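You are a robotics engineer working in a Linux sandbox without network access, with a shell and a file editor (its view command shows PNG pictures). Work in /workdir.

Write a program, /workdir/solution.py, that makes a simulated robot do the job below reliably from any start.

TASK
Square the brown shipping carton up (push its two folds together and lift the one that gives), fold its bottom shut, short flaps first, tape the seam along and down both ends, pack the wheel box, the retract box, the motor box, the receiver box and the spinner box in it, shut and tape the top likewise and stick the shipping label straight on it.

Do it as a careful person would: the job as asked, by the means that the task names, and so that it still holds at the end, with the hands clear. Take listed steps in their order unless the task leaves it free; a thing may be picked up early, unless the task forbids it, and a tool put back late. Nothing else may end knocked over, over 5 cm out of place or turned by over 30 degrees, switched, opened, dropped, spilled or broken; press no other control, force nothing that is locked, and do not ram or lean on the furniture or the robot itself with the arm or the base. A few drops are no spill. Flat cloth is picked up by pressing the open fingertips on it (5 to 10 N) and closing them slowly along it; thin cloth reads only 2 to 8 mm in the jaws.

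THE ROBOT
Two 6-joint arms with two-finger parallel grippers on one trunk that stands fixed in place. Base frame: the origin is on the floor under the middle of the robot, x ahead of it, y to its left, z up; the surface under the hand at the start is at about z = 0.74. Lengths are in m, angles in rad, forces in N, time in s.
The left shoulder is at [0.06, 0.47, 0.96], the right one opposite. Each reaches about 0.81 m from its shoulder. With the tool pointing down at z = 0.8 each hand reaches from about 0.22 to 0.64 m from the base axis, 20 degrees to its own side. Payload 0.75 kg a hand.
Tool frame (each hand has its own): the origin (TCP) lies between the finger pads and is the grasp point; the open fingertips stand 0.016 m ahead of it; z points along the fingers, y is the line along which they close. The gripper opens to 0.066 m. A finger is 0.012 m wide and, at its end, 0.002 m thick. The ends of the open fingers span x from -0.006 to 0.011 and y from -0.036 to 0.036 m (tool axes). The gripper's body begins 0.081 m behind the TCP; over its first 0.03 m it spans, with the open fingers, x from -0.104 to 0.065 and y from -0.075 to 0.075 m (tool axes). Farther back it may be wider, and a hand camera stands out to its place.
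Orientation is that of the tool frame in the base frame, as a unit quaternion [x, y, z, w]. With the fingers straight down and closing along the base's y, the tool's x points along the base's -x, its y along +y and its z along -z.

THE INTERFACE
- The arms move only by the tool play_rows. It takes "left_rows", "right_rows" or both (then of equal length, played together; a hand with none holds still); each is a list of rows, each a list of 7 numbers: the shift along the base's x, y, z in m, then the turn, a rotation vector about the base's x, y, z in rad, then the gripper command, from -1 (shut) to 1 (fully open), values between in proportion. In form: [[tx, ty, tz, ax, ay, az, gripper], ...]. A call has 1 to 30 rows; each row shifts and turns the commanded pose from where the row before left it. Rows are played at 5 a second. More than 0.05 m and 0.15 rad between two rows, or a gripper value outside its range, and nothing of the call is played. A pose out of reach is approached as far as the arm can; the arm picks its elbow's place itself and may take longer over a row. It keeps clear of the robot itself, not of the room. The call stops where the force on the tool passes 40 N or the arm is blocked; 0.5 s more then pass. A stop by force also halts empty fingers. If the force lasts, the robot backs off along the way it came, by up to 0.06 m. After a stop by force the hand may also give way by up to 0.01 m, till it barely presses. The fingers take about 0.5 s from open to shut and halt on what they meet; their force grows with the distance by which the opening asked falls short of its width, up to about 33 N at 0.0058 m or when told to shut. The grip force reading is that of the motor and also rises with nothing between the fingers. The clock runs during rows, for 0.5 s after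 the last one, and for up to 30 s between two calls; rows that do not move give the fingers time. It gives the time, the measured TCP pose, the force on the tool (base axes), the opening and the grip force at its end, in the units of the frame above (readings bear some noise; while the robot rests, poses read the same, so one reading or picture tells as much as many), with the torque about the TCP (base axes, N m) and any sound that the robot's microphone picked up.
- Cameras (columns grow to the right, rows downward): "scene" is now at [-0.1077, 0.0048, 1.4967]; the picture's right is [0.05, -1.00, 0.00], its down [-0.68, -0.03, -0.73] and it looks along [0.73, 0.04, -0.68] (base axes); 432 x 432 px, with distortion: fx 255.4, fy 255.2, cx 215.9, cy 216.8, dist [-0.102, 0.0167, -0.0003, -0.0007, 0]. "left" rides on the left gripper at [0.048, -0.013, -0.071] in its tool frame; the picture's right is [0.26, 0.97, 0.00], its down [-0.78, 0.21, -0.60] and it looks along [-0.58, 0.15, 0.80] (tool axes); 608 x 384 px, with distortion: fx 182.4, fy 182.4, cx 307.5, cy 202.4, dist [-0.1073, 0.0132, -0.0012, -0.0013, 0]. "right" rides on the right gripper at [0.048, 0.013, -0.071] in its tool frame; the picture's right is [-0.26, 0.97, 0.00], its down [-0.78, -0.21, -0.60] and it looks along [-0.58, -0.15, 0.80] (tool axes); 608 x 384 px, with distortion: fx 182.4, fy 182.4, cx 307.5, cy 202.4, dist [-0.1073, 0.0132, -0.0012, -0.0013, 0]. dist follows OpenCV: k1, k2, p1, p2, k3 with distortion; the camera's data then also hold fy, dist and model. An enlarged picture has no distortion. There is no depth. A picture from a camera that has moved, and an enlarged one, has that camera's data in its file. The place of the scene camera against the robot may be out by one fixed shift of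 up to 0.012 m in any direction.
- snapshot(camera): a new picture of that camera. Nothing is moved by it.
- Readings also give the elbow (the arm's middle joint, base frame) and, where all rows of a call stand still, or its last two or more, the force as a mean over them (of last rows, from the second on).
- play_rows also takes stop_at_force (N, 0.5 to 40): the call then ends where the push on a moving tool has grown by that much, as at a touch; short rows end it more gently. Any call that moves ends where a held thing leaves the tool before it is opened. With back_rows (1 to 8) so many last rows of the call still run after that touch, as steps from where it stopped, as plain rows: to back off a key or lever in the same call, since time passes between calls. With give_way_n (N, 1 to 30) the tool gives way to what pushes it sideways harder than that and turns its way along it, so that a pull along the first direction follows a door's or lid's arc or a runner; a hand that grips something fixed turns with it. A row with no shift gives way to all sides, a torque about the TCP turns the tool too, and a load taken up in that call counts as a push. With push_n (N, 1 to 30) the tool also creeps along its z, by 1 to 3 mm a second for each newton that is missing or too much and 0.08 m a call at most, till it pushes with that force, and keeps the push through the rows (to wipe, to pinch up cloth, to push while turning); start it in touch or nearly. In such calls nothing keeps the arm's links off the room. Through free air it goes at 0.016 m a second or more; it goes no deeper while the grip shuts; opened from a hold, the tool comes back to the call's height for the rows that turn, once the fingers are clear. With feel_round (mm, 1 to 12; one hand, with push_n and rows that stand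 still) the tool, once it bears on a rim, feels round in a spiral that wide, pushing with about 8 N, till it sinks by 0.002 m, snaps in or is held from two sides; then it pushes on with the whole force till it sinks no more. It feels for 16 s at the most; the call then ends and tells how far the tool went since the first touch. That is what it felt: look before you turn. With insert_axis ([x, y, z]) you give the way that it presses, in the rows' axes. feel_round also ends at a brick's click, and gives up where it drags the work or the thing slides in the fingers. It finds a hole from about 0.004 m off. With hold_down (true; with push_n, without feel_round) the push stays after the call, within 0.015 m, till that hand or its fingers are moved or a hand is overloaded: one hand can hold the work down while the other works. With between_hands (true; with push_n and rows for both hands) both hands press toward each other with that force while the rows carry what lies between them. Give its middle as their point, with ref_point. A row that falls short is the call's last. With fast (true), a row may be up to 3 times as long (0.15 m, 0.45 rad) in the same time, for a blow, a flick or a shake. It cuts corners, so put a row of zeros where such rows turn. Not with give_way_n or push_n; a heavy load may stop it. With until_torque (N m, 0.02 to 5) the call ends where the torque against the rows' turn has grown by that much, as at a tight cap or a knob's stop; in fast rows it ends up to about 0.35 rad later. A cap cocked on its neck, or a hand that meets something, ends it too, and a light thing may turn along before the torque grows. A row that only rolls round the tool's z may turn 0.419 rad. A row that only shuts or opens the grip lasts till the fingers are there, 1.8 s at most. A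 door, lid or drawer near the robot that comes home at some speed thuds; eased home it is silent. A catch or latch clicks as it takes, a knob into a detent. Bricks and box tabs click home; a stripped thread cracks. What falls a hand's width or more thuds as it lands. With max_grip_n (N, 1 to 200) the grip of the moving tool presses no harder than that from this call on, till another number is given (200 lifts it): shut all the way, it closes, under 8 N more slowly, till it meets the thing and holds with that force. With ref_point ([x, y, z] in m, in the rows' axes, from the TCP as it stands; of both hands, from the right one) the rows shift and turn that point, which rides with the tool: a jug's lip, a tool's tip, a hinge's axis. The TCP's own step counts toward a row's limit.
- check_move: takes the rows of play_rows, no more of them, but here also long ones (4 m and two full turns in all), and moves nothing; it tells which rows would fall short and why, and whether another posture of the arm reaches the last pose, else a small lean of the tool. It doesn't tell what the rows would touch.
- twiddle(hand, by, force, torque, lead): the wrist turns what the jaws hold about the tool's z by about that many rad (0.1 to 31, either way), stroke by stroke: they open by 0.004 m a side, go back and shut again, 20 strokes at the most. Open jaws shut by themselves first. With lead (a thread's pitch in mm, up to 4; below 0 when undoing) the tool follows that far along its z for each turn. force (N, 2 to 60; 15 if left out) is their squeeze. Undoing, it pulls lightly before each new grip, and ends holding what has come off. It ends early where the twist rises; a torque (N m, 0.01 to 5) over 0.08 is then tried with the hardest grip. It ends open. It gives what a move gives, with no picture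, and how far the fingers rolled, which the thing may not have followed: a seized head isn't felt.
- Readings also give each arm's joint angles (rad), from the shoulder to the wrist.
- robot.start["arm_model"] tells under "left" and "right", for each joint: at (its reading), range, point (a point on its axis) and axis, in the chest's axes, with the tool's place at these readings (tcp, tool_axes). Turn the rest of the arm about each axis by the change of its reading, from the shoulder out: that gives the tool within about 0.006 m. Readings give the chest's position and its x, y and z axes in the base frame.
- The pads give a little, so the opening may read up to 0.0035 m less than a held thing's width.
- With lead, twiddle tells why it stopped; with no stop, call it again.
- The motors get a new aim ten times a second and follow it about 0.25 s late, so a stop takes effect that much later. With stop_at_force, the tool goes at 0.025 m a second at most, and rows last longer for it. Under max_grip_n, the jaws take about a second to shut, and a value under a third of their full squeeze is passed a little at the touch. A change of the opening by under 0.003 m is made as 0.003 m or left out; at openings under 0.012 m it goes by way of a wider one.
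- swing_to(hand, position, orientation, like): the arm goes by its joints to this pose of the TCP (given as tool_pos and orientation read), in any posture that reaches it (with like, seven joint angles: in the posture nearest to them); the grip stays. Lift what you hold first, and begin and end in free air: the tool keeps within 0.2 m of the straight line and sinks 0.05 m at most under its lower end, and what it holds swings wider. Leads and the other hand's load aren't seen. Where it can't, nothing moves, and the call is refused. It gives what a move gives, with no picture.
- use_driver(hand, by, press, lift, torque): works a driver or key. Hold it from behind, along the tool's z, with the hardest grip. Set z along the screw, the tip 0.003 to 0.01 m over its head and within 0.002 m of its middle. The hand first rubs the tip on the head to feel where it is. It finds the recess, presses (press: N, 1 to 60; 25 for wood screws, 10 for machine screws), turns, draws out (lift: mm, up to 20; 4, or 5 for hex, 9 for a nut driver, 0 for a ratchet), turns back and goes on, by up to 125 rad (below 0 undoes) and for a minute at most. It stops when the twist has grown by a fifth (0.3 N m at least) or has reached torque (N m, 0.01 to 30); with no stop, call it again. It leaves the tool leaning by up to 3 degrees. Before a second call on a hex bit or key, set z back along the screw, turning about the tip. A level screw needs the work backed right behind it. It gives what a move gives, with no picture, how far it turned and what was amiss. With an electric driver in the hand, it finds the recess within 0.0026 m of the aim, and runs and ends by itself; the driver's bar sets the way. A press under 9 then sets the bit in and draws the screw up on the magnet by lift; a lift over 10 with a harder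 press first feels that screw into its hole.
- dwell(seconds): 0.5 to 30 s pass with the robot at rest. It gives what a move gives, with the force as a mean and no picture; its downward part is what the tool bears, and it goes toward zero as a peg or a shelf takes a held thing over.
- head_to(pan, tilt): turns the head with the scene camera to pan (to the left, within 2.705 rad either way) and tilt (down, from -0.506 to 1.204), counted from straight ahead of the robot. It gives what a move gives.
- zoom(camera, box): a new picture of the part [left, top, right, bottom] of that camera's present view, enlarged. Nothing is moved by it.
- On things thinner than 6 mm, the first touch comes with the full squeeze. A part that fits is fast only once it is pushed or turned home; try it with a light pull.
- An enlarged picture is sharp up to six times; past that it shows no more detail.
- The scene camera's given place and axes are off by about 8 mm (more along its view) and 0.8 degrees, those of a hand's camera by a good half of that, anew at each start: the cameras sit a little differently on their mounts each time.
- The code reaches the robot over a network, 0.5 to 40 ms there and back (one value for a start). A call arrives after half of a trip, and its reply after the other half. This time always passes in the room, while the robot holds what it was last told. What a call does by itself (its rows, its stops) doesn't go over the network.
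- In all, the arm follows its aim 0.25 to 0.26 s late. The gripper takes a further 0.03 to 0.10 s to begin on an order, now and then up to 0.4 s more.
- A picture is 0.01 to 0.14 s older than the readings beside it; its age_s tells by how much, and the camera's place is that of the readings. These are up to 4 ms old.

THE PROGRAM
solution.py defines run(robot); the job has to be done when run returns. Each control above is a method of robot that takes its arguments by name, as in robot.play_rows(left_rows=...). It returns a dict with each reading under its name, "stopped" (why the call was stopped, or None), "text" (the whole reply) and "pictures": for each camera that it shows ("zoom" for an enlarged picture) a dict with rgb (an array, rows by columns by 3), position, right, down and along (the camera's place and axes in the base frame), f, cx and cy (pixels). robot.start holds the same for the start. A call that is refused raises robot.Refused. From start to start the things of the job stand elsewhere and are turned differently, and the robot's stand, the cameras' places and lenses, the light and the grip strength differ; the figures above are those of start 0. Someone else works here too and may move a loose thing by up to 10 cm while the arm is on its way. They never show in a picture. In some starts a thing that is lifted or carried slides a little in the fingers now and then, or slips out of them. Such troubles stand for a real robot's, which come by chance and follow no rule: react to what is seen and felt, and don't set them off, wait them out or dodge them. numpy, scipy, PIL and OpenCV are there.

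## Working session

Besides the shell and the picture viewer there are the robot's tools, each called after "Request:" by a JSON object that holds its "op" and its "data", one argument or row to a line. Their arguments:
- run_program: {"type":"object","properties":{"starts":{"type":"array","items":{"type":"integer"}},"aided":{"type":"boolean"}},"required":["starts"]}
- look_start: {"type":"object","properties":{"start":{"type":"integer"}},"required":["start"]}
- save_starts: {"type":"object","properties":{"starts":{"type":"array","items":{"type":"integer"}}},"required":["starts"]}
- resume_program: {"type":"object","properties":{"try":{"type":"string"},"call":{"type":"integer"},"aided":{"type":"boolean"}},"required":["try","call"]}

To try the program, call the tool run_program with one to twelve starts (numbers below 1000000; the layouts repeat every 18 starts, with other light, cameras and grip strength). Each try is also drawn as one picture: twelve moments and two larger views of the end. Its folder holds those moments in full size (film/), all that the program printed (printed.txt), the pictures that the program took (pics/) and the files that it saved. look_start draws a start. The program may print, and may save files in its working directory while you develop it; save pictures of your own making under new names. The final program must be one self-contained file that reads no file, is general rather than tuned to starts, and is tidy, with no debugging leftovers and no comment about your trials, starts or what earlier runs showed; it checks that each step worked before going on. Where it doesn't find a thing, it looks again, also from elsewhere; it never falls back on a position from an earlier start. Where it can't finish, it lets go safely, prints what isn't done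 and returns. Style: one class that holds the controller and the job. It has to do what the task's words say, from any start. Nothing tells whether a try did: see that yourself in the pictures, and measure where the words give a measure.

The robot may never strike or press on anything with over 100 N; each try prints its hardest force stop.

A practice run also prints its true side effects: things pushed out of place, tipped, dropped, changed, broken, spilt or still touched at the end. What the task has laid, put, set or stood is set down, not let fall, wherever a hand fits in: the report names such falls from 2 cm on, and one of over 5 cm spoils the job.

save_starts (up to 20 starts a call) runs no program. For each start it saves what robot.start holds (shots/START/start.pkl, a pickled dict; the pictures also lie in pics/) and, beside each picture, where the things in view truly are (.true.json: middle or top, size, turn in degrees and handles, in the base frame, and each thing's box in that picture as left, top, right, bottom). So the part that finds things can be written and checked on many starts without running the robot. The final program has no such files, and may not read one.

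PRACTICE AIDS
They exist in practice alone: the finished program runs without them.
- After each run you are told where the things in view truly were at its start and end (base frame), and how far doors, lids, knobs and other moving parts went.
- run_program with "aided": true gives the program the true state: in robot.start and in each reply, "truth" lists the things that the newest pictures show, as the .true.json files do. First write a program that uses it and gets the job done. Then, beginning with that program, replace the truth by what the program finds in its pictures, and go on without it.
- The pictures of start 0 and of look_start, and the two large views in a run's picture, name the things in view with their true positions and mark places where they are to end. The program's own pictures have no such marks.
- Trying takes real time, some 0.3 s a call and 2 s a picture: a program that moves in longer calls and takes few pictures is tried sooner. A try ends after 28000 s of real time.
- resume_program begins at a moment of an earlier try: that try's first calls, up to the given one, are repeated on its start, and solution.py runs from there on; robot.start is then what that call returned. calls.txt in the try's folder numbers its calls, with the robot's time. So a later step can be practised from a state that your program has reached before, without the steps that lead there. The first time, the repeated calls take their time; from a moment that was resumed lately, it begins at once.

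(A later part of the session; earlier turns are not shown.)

View /workdir/view/a.png

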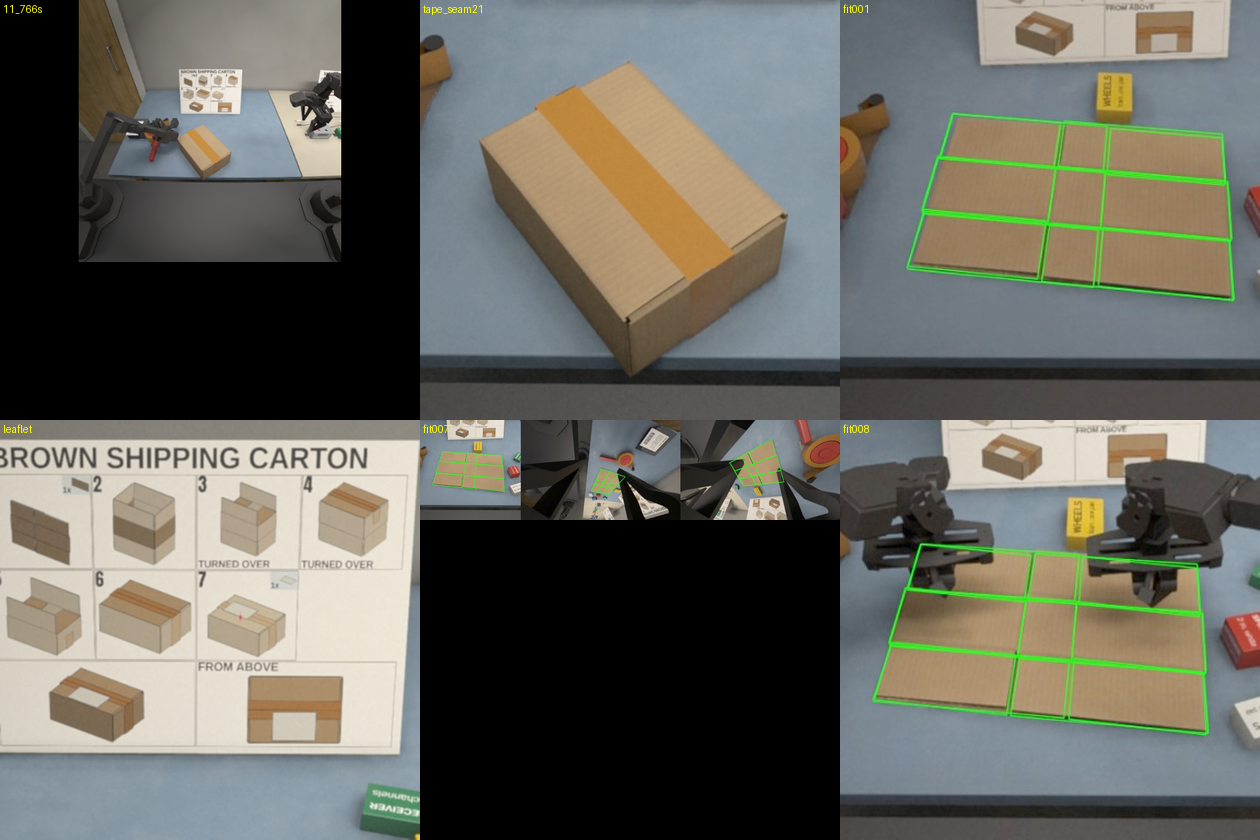

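```bash
cd /workdir; wc src/*.py; cat src/a_geometry.py src/b_vision.py
```

```text
  164   709  4654 src/a_geometry.py
  208  1415  9905 src/b_vision.py
  201  1277 10005 src/c_arms.py
  139   873  7581 src/d_sight.py
  368  2138 18892 src/e_carton.py
  193  1019  9061 src/f_tape.py
  124   693  6530 src/g_pack.py
   92   539  4627 src/h_label.py
   40   131  1617 src/y_job.py
    4     3    43 src/z_run.py
 1533  8797 72915 total
import re

import cv2
import numpy as np
from scipy.ndimage import map_coordinates
from scipy.optimize import least_squares
from scipy.spatial.transform import Rotation

HANDS = ('left', 'right')
CAMERAS = ('scene',) + HANDS
SIDE = {'left': 1, 'right': -1}
X, Y, Z = np.eye(3)
TABLE = 0.74

# Arm: joint limits, stiffness (N m/rad) and the lag that friction causes (rad).
LOW = np.array([-3.054, -1.815, 0.035, -3.054, -1.833, -3.054])
HIGH = np.array([3.054, 1.222, 3.107, 3.054, 2.199, 3.054])
STIFFNESS = np.array([50.0, 250.0, 240.0, 70.0, 40.0, 10.0])
FRICTION = np.array([0.002, 0.012, 0.006, 0.004, 0.005, 0.004])
MAX_TRIM = np.array([0.16, 0.07, 0.05, 0.08, 0.12, 0.25])
TIP = 0.016


def vec(*values):
    return np.array(values, float)


def unit(v):
    return v / np.linalg.norm(v)


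def sin(degrees):
    return np.sin(np.radians(degrees))


def cos(degrees):
    return np.cos(np.radians(degrees))


def heading(degrees):
    return vec(cos(degrees), sin(degrees), 0)


def bearing(v):
    return np.degrees(np.arctan2(v[1], v[0]))


def wrap(degrees, period=360):
    return (degrees + period / 2) % period - period / 2


def spin(rotvec):
    return cv2.Rodrigues(np.asarray(rotvec, float))[0]


def turn(axis, degrees):
    return spin(axis * np.radians(degrees))


def rotvec_of(R):
    return Rotation.from_matrix(R).as_rotvec()


def frame(z, x=None, y=None):
    """Tool axes with the fingers along z, and x or y as near to the given way as can be."""
    z = unit(z)
    x = np.cross(y, z) if x is None else x
    x = unit(x - z * (x @ z))
    return np.column_stack([x, np.cross(z, x), z])


def leaning(lean, x=None, y=None):
    """Tool axes with the fingers down, the wrist leaning the way of `lean` by its length in degrees."""
    angle = np.linalg.norm(lean)
    return frame(-Z * cos(angle) - lean * sin(angle) / max(angle, 1e-9), x, y)


def tip_at(point, R, x=0.0, y=0.0):
    """The pose that puts this place of the fingertips on the point."""
    return point - R @ vec(x, y, TIP), R


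def shoulder(hand):
    return vec(0.06, 0.47 * SIDE[hand], 0.96)


def stretch(hand, pose):
    """The wrist's distance from the shoulder."""
    return np.linalg.norm(placed(pose, -Z * 0.2) - shoulder(hand))


def within_reach(hand, pose):
    """The pose, drawn level towards the shoulder as far as need be."""
    home = (shoulder(hand) - placed(pose, -Z * 0.2)) * vec(1, 1, 0)
    return next(p for p in (shifted(pose, home * t) for t in np.linspace(0, 1, 100)) if stretch(hand, p) < 0.595)


def forward(hand, q):
    s = -SIDE[hand]
    R = spin(Z * s * q[0]) @ spin(Y * q[1])
    p = shoulder(hand) + R @ vec(0.0596, 0, 0.3)
    R = R @ spin(Y * q[2])
    p = p + R[:, 2] * 0.3
    R = R @ spin(Z * s * q[3]) @ spin(Y * q[4]) @ spin(Z * s * q[5])
    return p + R[:, 2] * 0.2, R


def inverse(hand, pose):
    """Joint angles for a pose, with the wrist bent down; None if out of reach."""
    p, R = pose
    s, upper, kink = -SIDE[hand], np.hypot(0.0596, 0.3), np.arctan2(0.0596, 0.3)
    w = p - R[:, 2] * 0.2 - shoulder(hand)
    d = np.linalg.norm(w)
    if not 0.05 < d < upper + 0.2995:
        return None
    q0 = np.arctan2(w[1], w[0])
    q1 = np.arctan2(np.hypot(w[0], w[1]), w[2]) - np.arccos((upper**2 + d * d - 0.09) / (2 * upper * d)) - kink
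    q2 = np.pi - np.arccos((upper**2 + 0.09 - d * d) / (0.6 * upper)) + kink
    M = (spin(Z * q0) @ spin(Y * (q1 + q2))).T @ R
    q = vec(s * q0, q1, q2, s * np.arctan2(M[1, 2], M[0, 2]),
            np.arccos(np.clip(M[2, 2], -1, 1)), s * np.arctan2(M[2, 1], -M[2, 0]))
    return q if np.all(q > LOW + 0.02) and np.all(q < HIGH - 0.02) else None


def offset(a, b):
    """Shift and turn from pose a to pose b."""
    return np.r_[b[0] - a[0], rotvec_of(b[1] @ a[1].T)]


def jacobian(hand, q):
    here = forward(hand, q)
    return np.column_stack([offset(here, forward(hand, q + d)) for d in np.eye(6) * 1e-4]) * 1e4


def between(a, b, t):
    d = offset(a, b) * t
    return a[0] + d[:3], spin(d[3:]) @ a[1]


def steps(a, b, shift, angle):
    d = offset(a, b)
    return max(1, int(np.ceil(max(np.linalg.norm(d[:3]) / shift, np.linalg.norm(d[3:]) / angle))))


def shifted(pose, shift):
    return pose[0] + shift, pose[1]


def compose(a, b):
    return a[0] + a[1] @ b[0], a[1] @ b[1]


def invert(pose):
    return -pose[1].T @ pose[0], pose[1].T


def nudged(pose, change):
    """The pose shifted and turned in its own axes."""
    return compose(pose, (change[:3], spin(change[3:6])))


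def in_step(stages):
    """Turn a list of the hands' poses into a list of poses for each hand."""
    return {h: [stage[h] for stage in stages] for h in stages[0]}
# Carton: half its inner length, width and height, the flaps' length and the board's thickness.
LONG, WIDE, TALL, FLAP, BOARD = 0.12, 0.085, 0.0467, 0.085, 0.004
DIAGONAL = bearing(vec(LONG + BOARD, WIDE + BOARD))
BOXES = {'wheel': vec(0.085, 0.054, 0.03), 'retract': vec(0.08, 0.048, 0.032), 'motor': vec(0.075, 0.054, 0.04),
         'receiver': vec(0.066, 0.044, 0.024), 'spinner': vec(0.056, 0.054, 0.042)}
LABEL = vec(0.114, 0.076, 0.0004)
LABEL_LEVEL = TABLE + 0.075
LABEL_GRASP = tip_at(X * (0.014 - LABEL[0] / 2), turn(Z, -30) @ frame(X, y=Z))
ROLL = vec(-0.1085, 0.058, 0)
GUN_CENTRE, GUN_WEIGHT = vec(-0.12, 0.045, 0), 3.5
GUN_PINCH, GUN_LEAN = vec(-0.19, 0.0335, -0.016), 42
CARD_RGB = vec(0.6, 0.47, 0.32)

# Colours: hue and its spread in degrees, least and most saturation, least brightness.
COLOURS = {'warm': (31, 22, 0.2, 0.7, 0.2), 'carton': (31, 11, 0.3, 0.64, 0.08), 'tape': (34, 9, 0.62, 1.1, 0.12), 'gun': (3, 12, 0.45, 1.1, 0.12),
           'wheel': (48, 8, 0.55, 1.1, 0.2), 'retract': (40, 100, -1, 0.17, 0.27), 'motor': (219, 10, 0.48, 1.1, 0.08),
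           'receiver': (140, 30, 0.27, 1.1, 0.08), 'spinner': (3, 12, 0.45, 1.1, 0.12), 'label': (40, 100, -1, 0.17, 0.55)}
FINGERS = np.array([[[x, y * side, z] for xs, ys, z in (((-0.003, 0.009), (0.033, 0.035), 0.015),
                                                        ((-0.006, 0.0155), (0.033, 0.044), -0.013))
                     for x in xs for y in ys] for side in (-1, 1)])
CUBE = np.array([[i, j, k] for i in (-0.5, 0.5) for j in (-0.5, 0.5) for k in (-0.5, 0.5)])


def block(middle, *edges):
    return middle + CUBE @ np.array(edges)


def slab(start, end, rise, thickness):
    """A board that stands on the line from start to end."""
    return block((start + end + rise + thickness) / 2, end - start, rise, thickness)


def disc(middle, radius, height):
    return np.array([middle + heading(a) * radius + Z * height * k for a in range(0, 360, 15) for k in (-0.5, 0.5)])


def placed(pose, solids):
    return pose[0] + solids @ pose[1].T


def flat_pose(x, y, yaw, z):
    return vec(x, y, z), turn(Z, yaw)


def gun_layers():
    """The tape gun's coloured parts: origin in the roller, z along it, the handle towards -x."""
    handle = np.tile(block(vec(-0.2355, 0.0335, 0), X * 0.121, Y * 0.022, Z * 0.028), (6, 1))
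    ribbon = np.tile(slab(vec(-0.06, 0.085, -0.024), vec(-0.006, -0.008, -0.024), Z * 0.048, X * 0.001), (6, 1))
    return [(np.array([handle, disc(ROLL + Z * 0.025, 0.038, 0.001)]), ['gun']),
            (np.array([handle, disc(ROLL, 0.055, 0.048), ribbon]), ['gun', 'tape'])]


def gun_grasp(lay, lean=GUN_LEAN):
    """The hand's pose on the gun that lies thus."""
    return compose(lay, tip_at(GUN_PINCH, leaning(-X * lean, x=X)))


def box_layers(name):
    return [(CUBE[None] * BOXES[name], [name])]


def label_solids(droop):
    """The label in three parts, hanging from its -x end."""
    parts = [turn(Y, droop * k) @ X * LABEL[0] / 3 for k in (0, 1, 1.3)]
    ends = np.cumsum([-X * LABEL[0] / 2] + parts, axis=0)
    return np.array([block(end + part / 2, part, Y * LABEL[1], Z * LABEL[2]) for end, part in zip(ends, parts)])


def carton_solids(shear, upper, lower):
    """Walls and flaps, x along the seam and z along the tube. Flaps go right, far, left, near; 90 is shut."""
    across = heading(shear) * WIDE
    corners = [-X * LONG - across, X * LONG - across, X * LONG + across, -X * LONG + across]
    solids = []
    for i, (a, b) in enumerate(zip(corners, corners[1:] + corners[:1])):
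        along = unit(b - a)
        out = np.cross(along, Z)
        solids.append(slab(a - Z * TALL, b - Z * TALL, 2 * TALL * Z, out * BOARD))
        for up, angle in ((Z, upper[i]), (-Z, lower[i])):
            hinge = up * (TALL + BOARD * (i % 2 == 0))
            solids.append(slab(a + hinge + along * 0.003, b + hinge - along * 0.003,
                               FLAP * (up * cos(angle) - out * sin(angle)), BOARD * (out * cos(angle) + up * sin(angle))))
    return np.array(solids)


def carton_pose(stance, x, y, seam, shear):
    """Lying, its upper flaps point to the left of the way `seam`; on stilts, it stands on its lower flaps."""
    if stance == 'lying':
        return vec(x, y, TABLE + BOARD + WIDE * sin(shear)), turn(Z, seam) @ turn(X, -90)
    return vec(x, y, TABLE + TALL + BOARD + (FLAP if stance == 'on stilts' else BOARD)), turn(Z, seam)


def make_view(picture, gain):
    rgb, f = picture['rgb'], vec(picture['f'], picture.get('fy', picture['f']))
    centre = vec(picture['cx'], picture['cy'])
    if picture.get('dist') is not None:
        rgb = cv2.undistort(rgb, np.array([[f[0], 0, centre[0]], [0, f[1], centre[1]], Z]), np.array(picture['dist']))
    axes = np.column_stack([picture['right'], picture['down'], picture['along']])
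    return tinted({'rgb': cv2.GaussianBlur(rgb.astype(np.float32) / 255, (0, 0), 0.7), 'f': f, 'centre': centre,
                   'pose': (np.array(picture['position']), axes)}, gain)


def tinted(view, gain):
    rgb = (view['rgb'] * gain).astype(np.float32)
    h, s, v = cv2.split(cv2.cvtColor(rgb, cv2.COLOR_RGB2HSV))
    return dict(view, rgb=rgb, hsv=(np.where(s < 0.075, 40, h), s, v))


def eye(view, bias, slip):
    """Where the camera truly was, given the joints' errors and its own error on its mount."""
    pose = view['mount'][0] + slip[:3], spin(slip[3:]) @ view['mount'][1]
    return compose(forward(view['camera'], view['joints'] + bias), pose) if view['camera'] in HANDS else pose


def project(view, points):
    seen = (points - view['pose'][0]) @ view['pose'][1]
    return view['centre'] + view['f'] * seen[..., :2] / np.maximum(seen[..., 2:], 0.01)


def on_level(view, pixels, z):
    """Where the rays through the pixels meet the level z."""
    flat = (pixels - view['centre']) / view['f']
    rays = np.concatenate([flat, np.ones_like(flat[..., :1])], -1) @ view['pose'][1].T
    return view['pose'][0] + rays * (z - view['pose'][0][2]) / np.minimum(rays[..., 2:], -1e-3)


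def likeness(view, *colours):
    """1 where the view has one of the colours, 0 where it shows the dark robot, -1 elsewhere."""
    h, s, v = view['hsv']
    like = np.where((s < 0.3) & (v < 0.26) | (v < 0.08), 0, -1).astype(np.float32)
    for hue, spread, pale, rich, dim in (COLOURS[c] for c in colours):
        like[(np.abs(wrap(h - hue)) < spread) & (s > pale) & (s < rich) & (v > dim)] = 1
    return like


def paint(drawing, shape):
    cover = np.zeros(shape, np.uint8)
    for solid in np.clip(drawing * 16, -1e6, 1e6).astype(np.int32):
        cv2.fillConvexPoly(cover, cv2.convexHull(solid), 1, shift=4)
    return cover


def sample(image, pixels):
    return map_coordinates(image, [pixels[..., 1], pixels[..., 0]], order=1)


def trace(view, like, drawing, reach):
    """Match points of the drawn solids' common outline with edges of the coloured area near them."""
    marks = []
    for k, solid in enumerate(drawing):
        hull = cv2.convexHull(solid.astype(np.float32), returnPoints=False).ravel()
        for i, j in zip(hull, np.roll(hull, -1)):
            count = min(200, round(np.linalg.norm(solid[j] - solid[i]) / 5))
            marks += [(k, i, j, (n + 0.5) / count) for n in range(count)]
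    marks = np.reshape(marks, (-1, 4))
    (k, i, j), t = marks[:, :3].T.astype(int), marks[:, 3:]
    points, along = drawing[k, i] * (1 - t) + drawing[k, j] * t, drawing[k, j] - drawing[k, i]
    normals = along[:, ::-1] * vec(1, -1) / np.linalg.norm(along, axis=1, keepdims=True)
    cover = paint(drawing, like.shape).astype(np.float32)
    outer = (sample(cover, points + 2 * normals) + sample(cover, points + 5 * normals) < 0.2) \
        & (sample(cover, points - normals) > 0.5)
    span = np.arange(-reach - 3, reach + 3.1, 0.5)
    lines = points[:, None] + normals[:, None] * span[:, None]
    kind = sample(like, lines)
    rgb = np.stack([sample(view['rgb'][..., c], lines) for c in range(3)], -1)
    strength = np.linalg.norm(rgb[:, 7:-5] - rgb[:, 5:-7], axis=2) * (kind[:, :-12] > 0.5) * (kind[:, 12:] < -0.5)
    strength = strength * (1 - 0.5 * (span[6:-6] / reach) ** 2)
    found = outer & (strength.max(1) > 0.01)
    edges = lines[np.arange(len(lines)), 6 + strength.argmax(1)]
    open_to_view = outer & (np.abs(kind[:, [0, -1]]).min(1) > 0.5)
    return (k[found], i[found], j[found], t[found], normals[found], edges[found]), (found | open_to_view).sum()


def overlay(draw, guess, spread, likes):
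    """Roughly the parameters for which the drawn solids cover most of the coloured area and least else."""
    small = [like[::2, ::2] for like in likes]

    def score(x):
        return sum(like[paint(d / 2, like.shape) > 0].sum() for like, d in zip(small, draw(x)))

    x, best = guess, score(guess)
    for size in (1, 0.5, 0.25, 0.12, 0.06):
        for _ in range(12):
            before = best
            for step in np.r_[np.diag(spread), -np.diag(spread)] * size:
                if (new := score(x + step)) > best:
                    x, best = x + step, new
            if best == before:
                break
    return x, best


def fit(draw, x, guess, spread, views, likes, reaches):
    """The parameters that lay the outlines on the edges, and the share of the outlines that then has an edge."""
    for reach in reaches:
        traces = [trace(*seen, reach) for seen in zip(views, likes, draw(x))]

        def errors(x):
            gaps = [((d[k, i] * (1 - t) + d[k, j] * t - edges) * normals).sum(1)
                    for d, ((k, i, j, t, normals, edges), _) in zip(draw(x), traces)]
            gaps = np.concatenate(gaps)
            return np.r_[gaps / (1 + (3 * gaps / reach) ** 2) ** 0.25, 2 * (x - guess) / spread]

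        result = least_squares(errors, x, x_scale=spread, max_nfev=6)
        x = result.x
    near = np.abs(result.fun[:-len(x)]) < 1.3
    return x, near.sum() / max(20, sum(count for _, count in traces))
```

```bash
cd /workdir; cat src/c_arms.py src/d_sight.py
```

```text
# Where the carton is worked on: x, y and the way of its seam.
FLAT_PLACE = vec(0.44, 0.02, 90)
STAND_PLACE = vec(0.375, 0.02, 90)
TAPE_PLACE = vec(0.37, 0.06, 41)
TURN_PLACE = vec(0.38, 0.02, 47)

# Two stacks that leave the near short flap room to swing. For each box: the box under it, how far behind
# its middle it is held, and its middle along the seam with the hand's lean, as it sinks and as it is let go.
STOWAGE = {'wheel': (None, 0.016, (0.04, 28), (0.072, 30)), 'retract': ('wheel', 0.016, (0.04, 28), (0.072, 30)),
           'motor': (None, 0.0, (-0.022, 15), (-0.008, 18)), 'receiver': ('retract', 0.012, (0.04, 28), (0.072, 31)),
           'spinner': ('motor', 0.0, (-0.012, 18), (-0.002, 18))}

# Joint angles from which the hand cameras look at the flat carton.
OUTLOOKS = np.array([[0.5, 0.6, 1.0, 0.35, 1.7, -0.3], [0.0, 0.33, 1.7, 0.74, 1.38, -1.36], [0.27, 0.34, 1.76, 0.68, 1.11, -2.1],
                     [0.55, -0.04, 2.2, 0.52, 0.51, -1.02], [0.75, 0.17, 1.9, 0.0, 0.67, 0.22], [0.65, 0.09, 2.0, -0.05, 0.66, 1.36],
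                     [1.1, 0.06, 1.76, -0.55, 1.17, 1.13], [0.62, 0.5, 1.1, -0.08, 1.62, 1.3]])


class Packer:
    def __init__(self, robot):
        self.robot = robot
        self.now = robot.start
        self.bias = {h: np.zeros(6) for h in HANDS}  # true joint angles less their readings
        self.trim = {h: np.zeros(6) for h in HANDS}  # lead of the aim that carries the load
        self.lead = {h: np.zeros(6) for h in HANDS}  # lead of the aim that overcomes friction
        self.aim = {h: self.reading(h) for h in HANDS}  # what the motors were last told
        self.goal = {h: self.joints(h) for h in HANDS}  # where the joints are meant to be
        self.jaws = {h: 1.0 for h in HANDS}
        self.heard = ''
        self.adrift = set()  # hands whose aim the robot has cut short
        self.gain = {c: np.ones(3) for c in CAMERAS}  # white balance
        self.slip = {c: np.zeros(6) for c in CAMERAS}  # errors of the cameras on their mounts
        self.lens = {}
        self.stance = 'lying'
        self.place = vec(0.42, 0.01, 90, 2)  # the carton's x, y, way of its seam and angle between its walls
        self.gun = None  # the tape gun's pose in the left hand
        self.gun_home = self.gun_place = None  # where it lay and where it was lifted from
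        self.packed = {}  # the level of the top of each box in the carton
        self.upper, self.lower = np.zeros(4), np.zeros(4)  # angles of its flaps

    # Arms

    def call(self, name, **arguments):
        reply = getattr(self.robot, name)(**arguments)
        if 'left_tool_pos' in reply:
            self.now = reply
        self.heard += ' '.join(line for line in reply['text'].splitlines() if line.startswith('heard'))
        return reply

    def reading(self, hand):
        return np.array(self.now[hand + '_tool_pos']), Rotation.from_quat(self.now[hand + '_orientation']).as_matrix()

    def joints(self, hand):
        return np.delete(self.now[hand + '_joint angles'], 2) + self.bias[hand]

    def pose(self, hand):
        return forward(hand, self.joints(hand))

    def target(self, hand):
        return forward(hand, self.goal[hand])

    def gap(self, hand):
        return self.now[hand + '_finger_gap']

    def span(self):
        """The distance between the two hands' fingertips."""
        left, right = (placed(self.pose(h), Z * TIP) for h in HANDS)
        return np.linalg.norm(left - right)

    def solve(self, hand, pose):
        q = inverse(hand, pose)
        if q is None:
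            raise RuntimeError(f'the {hand} hand cannot reach {pose[0].round(3)}')
        return q

    def drive(self, paths, push={}, again=4):
        """Play lists of joint angles, one per hand, with the leads for load and friction added."""
        rows, stages = {h: [] for h in paths}, []
        last = {h: self.joints(h) for h in paths}
        for i in range(max(map(len, paths.values()))):
            aims = {}
            for h, path in paths.items():
                q = self.goal[h] = path[min(i, len(path) - 1)]
                way = q - last[h]
                self.lead[h] = np.where(np.abs(way) > 0.002, FRICTION * np.sign(way), self.lead[h] * (i > 0))
                last[h] = q
                lead = self.trim[h] + self.lead[h] + self.strain(h, push.get(h, np.zeros(3)))
                aims[h] = forward(h, np.clip(q - self.bias[h] + lead, LOW, HIGH))
            parts = max(steps(self.aim[h], aims[h], 0.049, 0.147) for h in paths)
            stages += [i] * parts
            for h in paths:
                rows[h] += [[*map(float, offset(self.aim[h], aims[h]) / parts), float(self.jaws[h])]] * parts
                self.aim[h] = aims[h]
        for first in range(0, len(stages), 30):
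            reply = self.call('play_rows', **{h + '_rows': rows[h][first:first + 30] for h in paths})
            self.adrift |= {h for h in paths if h + ' hand out of reach' in reply['text']}
            if reply['stopped']:
                self.adrift |= set(paths)
                self.aim.update({h: self.reading(h) for h in paths})
                row = re.search(r'row (\d+).*left the tool', reply['stopped'])
                if row and again:
                    i = stages[first + int(row[1]) - 1]
                    return self.drive({h: path[min(i, len(path) - 1):] for h, path in paths.items()}, push, again - 1)
                self.goal.update({h: self.joints(h) for h in paths})
                self.relax(*paths)
                raise RuntimeError(f'a move was cut short ({reply["stopped"]})')

    def route(self, paths, shift, angle):
        """Joint angles along straight lines through lists of poses, in step for both hands."""
        paths = {h: path if isinstance(path, list) else [path] for h, path in paths.items()}
        here = {h: self.target(h) for h in paths}
        out = {h: [] for h in paths}
        for i in range(max(map(len, paths.values()))):
            there = {h: path[min(i, len(path) - 1)] for h, path in paths.items()}
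            count = max(steps(here[h], there[h], shift, angle) for h in paths)
            for h in paths:
                out[h] += [self.solve(h, between(here[h], there[h], (k + 1) / count)) for k in range(count)]
            here = there
        return out

    def glide(self, shift=0.03, push={}, **paths):
        """Move along straight lines through poses, without feedback on the way; `push` gives forces to put on."""
        self.drive(self.route(paths, shift, 0.12), push)

    def travel(self, **poses):
        """Move through free air, joint by joint."""
        paths = {}
        for h, pose in poses.items():
            q0, q1 = self.goal[h], self.solve(h, pose)
            marks = [forward(h, q0 + (q1 - q0) * t) for t in np.linspace(0, 1, 11)]
            count = max(steps(a, b, 0.004, 0.013) for a, b in zip(marks, marks[1:]))
            paths[h] = [q0 + (q1 - q0) * (k + 1) / count for k in range(count)]
        self.drive(paths)

    def learn_load(self, hand):
        """Take over as load whatever part of the joints' lag friction cannot explain."""
        q = inverse(hand, self.aim[hand])
        if q is not None:
            lag = q + self.bias[hand] - self.joints(hand) - self.strain(hand, np.zeros(3))
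            self.trim[hand] = np.clip(np.clip(self.trim[hand], lag - FRICTION, lag + FRICTION), -MAX_TRIM, MAX_TRIM)

    def strain(self, hand, push):
        """How far the joints give under a push of the fingertips or the roller, and under the gun's weight."""
        J, R = jacobian(hand, self.goal[hand]), self.target(hand)[1]
        loads = [(Z * TIP, push)]
        if hand == 'left' and self.gun:
            loads = [(self.gun[0], push), (placed(self.gun, GUN_CENTRE), Z * GUN_WEIGHT)]
        return sum(np.r_[force, np.cross(R @ point, force)] for point, force in loads) @ J / STIFFNESS

    def relax(self, *hands):
        for h in hands:
            self.trim[h] = np.zeros(6)

    def creep(self, shift, **paths):
        """Move through poses in short steps, making up for the load."""
        route = self.route(paths, shift, shift * 10)
        for qs in zip(*route.values()):
            for h in route:
                self.learn_load(h)
            self.drive({h: [q] for h, q in zip(route, qs)})

    def miss(self, hand):
        return offset(self.target(hand), self.pose(hand))

    def settle(self, *hands, within=0.002, tries=4):
        for _ in range(tries):
            late = [h for h in hands if np.linalg.norm(self.miss(h) * vec(1, 1, 1, 0.1, 0.1, 0.1)) > within]
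            if not late:
                return
            for h in late:
                self.learn_load(h)
            self.drive({h: [self.goal[h]] for h in late})

    def grip(self, rows=3, **jaws):
        self.jaws.update(jaws)
        self.call('play_rows', **{h + '_rows': [[0.0] * 6 + [float(g)]] * rows for h, g in jaws.items()})

    def swing(self, hand, pose):
        """Give the motors a fresh aim."""
        q = self.goal[hand] = self.solve(hand, pose)
        self.adrift.discard(hand)
        p, R = self.aim[hand] = forward(hand, q - self.bias[hand])
        self.call('swing_to', hand=hand, position=p.tolist(), orientation=Rotation.from_matrix(R).as_quat().tolist(),
                  like=np.insert(q - self.bias[hand], 2, 0).tolist())

    def rise(self, height, *hands):
        self.relax(*hands)
        low = [h for h in hands if self.target(h)[0][2] < height - 0.01]
        if low:
            self.glide(0.04, **{h: within_reach(h, shifted(self.target(h), Z * (height - self.target(h)[0][2]))) for h in low})

    def park(self, *hands):
        """Out of the way, with the hand cameras facing the middle of the table."""
        self.relax(*hands)
        self.jaws.update(dict.fromkeys(hands, 1))
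        poses = {h: (vec(0.33, 0.38 * SIDE[h], 1.06), frame(-Z, x=Y * SIDE[h])) for h in hands}
        self.travel(**poses)
        for h in self.adrift & set(hands):
            self.swing(h, poses[h])

    # Sight

    def look(self, camera, middle=None, size=None):
        """A view from a camera; with a middle and a size, an enlarged one of that space."""
        joints = self.joints(camera) - self.bias[camera] if camera in HANDS else None
        if middle is None:
            picture = self.call('snapshot', camera=camera)['pictures'][camera]
        else:
            lens = self.corrected(dict(self.lens[camera], joints=joints))
            whole = vec(*lens['rgb'].shape[1::-1]) - 1
            part = whole * np.clip(size * lens['f'][0] / np.linalg.norm(middle - lens['pose'][0]) / whole[1], 0.17, 1)
            corner = np.clip(project(lens, middle) - part / 2, 0, whole - part)
            picture = self.call('zoom', camera=camera, box=[round(v) for v in (*corner, *corner + part)])['pictures']['zoom']
        view = make_view(picture, self.gain[camera])
        view.update(camera=camera, joints=joints, mount=view['pose'])
        if camera in HANDS:
            view['mount'] = compose(invert(forward(camera, joints)), view['pose'])
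        if middle is None:
            self.lens[camera] = view
        return self.corrected(view)

    def corrected(self, view):
        return dict(view, pose=eye(view, self.bias.get(view['camera']), self.slip[view['camera']]))

    def solids(self, place, upper, rocked=0.0):
        rock = Z * TALL - turn(X, rocked) @ Z * TALL, turn(X, rocked)
        return placed(compose(carton_pose(self.stance, *place), rock), carton_solids(place[3], upper, self.lower))

    def middle(self):
        return carton_pose(self.stance, *self.place)[0]

    def match(self, views, shear=0.5, flaps=1):
        """Fit the carton to the views and tell how well it fits; the numbers say how unsure its angles are."""
        likes = [likeness(v, 'carton', 'tape') for v in views]

        def draw(x):
            solids = self.solids(x[:4], x[4:8], x[8])
            return [project(v, solids) for v in views]

        guess = np.r_[self.place, self.upper, 0]
        spread = np.r_[0.04, 0.04, 12, shear, np.ones(4) * flaps, 2 if self.stance == 'upright' and len(views) > 1 else 0.01]
        rough = overlay(lambda x: draw(np.r_[x, guess[4:]]), self.place, spread[:4] * vec(1, 1, 1, shear > 1), likes)[0]
        x, quality = fit(draw, np.r_[rough, guess[4:]], guess, spread, views, likes, (10, 6, 3))
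        return x[:4], x[4:8], quality

    def survey(self, cameras=CAMERAS, **unsure):
        """Find the carton anew and tell how far it is from where it was thought to be."""
        for size in (0.55, 0.9):
            place, upper, quality = self.match([self.look(c, self.middle(), size) for c in cameras], **unsure)
            if quality > 0.55:
                change = np.linalg.norm((place - self.place) * vec(1, 1, 0.002, 0))
                self.place, self.upper = place, upper
                return change
        raise RuntimeError('the carton is not seen in the shape that it should have')

    def locate(self, layers, views, pose_of, guesses, spread):
        """Fit a thing, given as layers of solids with their colours, from the best of some guesses."""
        seen = [(v, solids, likeness(v, *colours)) for v in views for solids, colours in layers]
        likes = [like for _, _, like in seen]

        def draw(x):
            pose = pose_of(x)
            return [project(v, placed(pose, solids)) for v, solids, _ in seen]

        rough = max((overlay(draw, guess, spread, likes) for guess in guesses), key=lambda found: found[1])[0]
        return fit(draw, rough, rough, spread, [v for v, _, _ in seen], likes, (8, 5, 3))

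    def patches(self, view, colour, z, least, most):
        """Middles of the patches of a colour over the table whose area, in m2 at the level z, is in the range."""
        mask = cv2.morphologyEx((likeness(view, colour) > 0).astype(np.uint8), cv2.MORPH_CLOSE, np.ones((5, 5)))
        mask = cv2.morphologyEx(mask, cv2.MORPH_OPEN, np.ones((3, 3)))
        found = []
        for outline in cv2.findContours(mask, cv2.RETR_EXTERNAL, cv2.CHAIN_APPROX_NONE)[0]:
            points = on_level(view, outline[:, 0].astype(float), z)[:, :2]
            x, y = points.mean(0)
            if 0.15 < x < 0.85 and abs(y) < 0.68 and least < cv2.contourArea(points.astype(np.float32)) < most:
                found.append((x, y))
        return found

    def balance(self, views):
        """Take the white balance of a camera from the carton's board."""
        solids = self.solids(self.place, self.upper)
        board = [v['rgb'][(paint(project(v, solids), v['rgb'].shape[:2]) > 0) & (likeness(v, 'warm') > 0)] for v in views]
        if sum(map(len, board)) < 500:
            raise RuntimeError('the flat carton is not found')
        gain = CARD_RGB / np.median(np.concatenate(board), axis=0)
        self.gain[views[0]['camera']] *= gain
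        return [tinted(v, gain) for v in views]

    def centre_on_fingers(self, views):
        """The shift of a hand camera on its mount, from the outline of the open fingers."""
        view = dict(views[0], rgb=np.percentile([v['rgb'] for v in views], 85, axis=0))
        dark = np.where(view['rgb'].max(2) < 0.3, 1, -1).astype(np.float32)
        return fit(lambda x: [project(dict(view, pose=shifted(view['mount'], x)), FINGERS)],
                   np.zeros(3), np.zeros(3), np.full(3, 0.005), [view], [dark], (14, 7, 3, 2))[0]

    def calibrate(self):
        """Find the joints' and the cameras' errors from many views of the flat carton's outline."""
        self.call('head_to', pan=0.0, tilt=0.85)
        self.park(*HANDS)
        self.balance([self.look('scene')])
        for _ in range(3):
            self.survey(['scene'])
            views = {h: [self.look(h)] for h in HANDS}
            for q in OUTLOOKS:
                self.travel(**{h: forward(h, q) for h in HANDS})
                for h in HANDS:
                    views[h].append(self.look(h))
            self.park(*HANDS)
            if self.survey(['scene']) < 0.004 and self.adjust(views) > 0.7:
                return
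        raise RuntimeError('the cameras do not agree about the flat carton')

    def adjust(self, views):
        views = {c: self.balance(v) for c, v in dict(views, scene=[self.look('scene', self.middle(), 0.6)]).items()}
        likes = {c: [likeness(v, 'carton') for v in views[c]] for c in CAMERAS}

        def draw(x, cameras=CAMERAS):
            solids = self.solids(np.r_[x[:3], self.place[3]], self.upper)
            errors = dict(zip(CAMERAS, x[3:].reshape(3, 2, 6)))
            return [project(dict(v, pose=eye(v, *errors[c])), solids) for c in cameras for v in views[c]]

        arm, mount = vec(0.02, 0.02, 0.02, 0.04, 0.04, 0.05), np.repeat([0.0005, 0.005], 3)
        spread = np.r_[0.03, 0.03, 3, arm, np.repeat([0.008, 0.012], 3), arm, mount, arm, mount]
        guess = np.r_[self.place[:3], np.zeros(36)]
        for h, at in zip(HANDS, (15, 27)):
            guess[at + 6:at + 9] = self.centre_on_fingers(views[h])
        x = guess.copy()
        for h, at in zip(HANDS, (15, 27)):
            x[at:at + 6] = overlay(lambda b: draw(np.r_[x[:at], b, x[at + 6:]], [h]), np.zeros(6), arm, likes[h])[0]
        x, quality = fit(draw, x, guess, spread, *(sum((a[c] for c in CAMERAS), []) for a in (views, likes)), (12, 8, 4, 3, 3))
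        self.place[:3] = x[:3]
        for c, (bias, slip) in zip(CAMERAS, x[3:].reshape(3, 2, 6)):
            self.slip[c] = slip
            if c in HANDS:
                self.goal[c] = self.goal[c] + bias - self.bias[c]
                self.bias[c] = bias
        return quality
```

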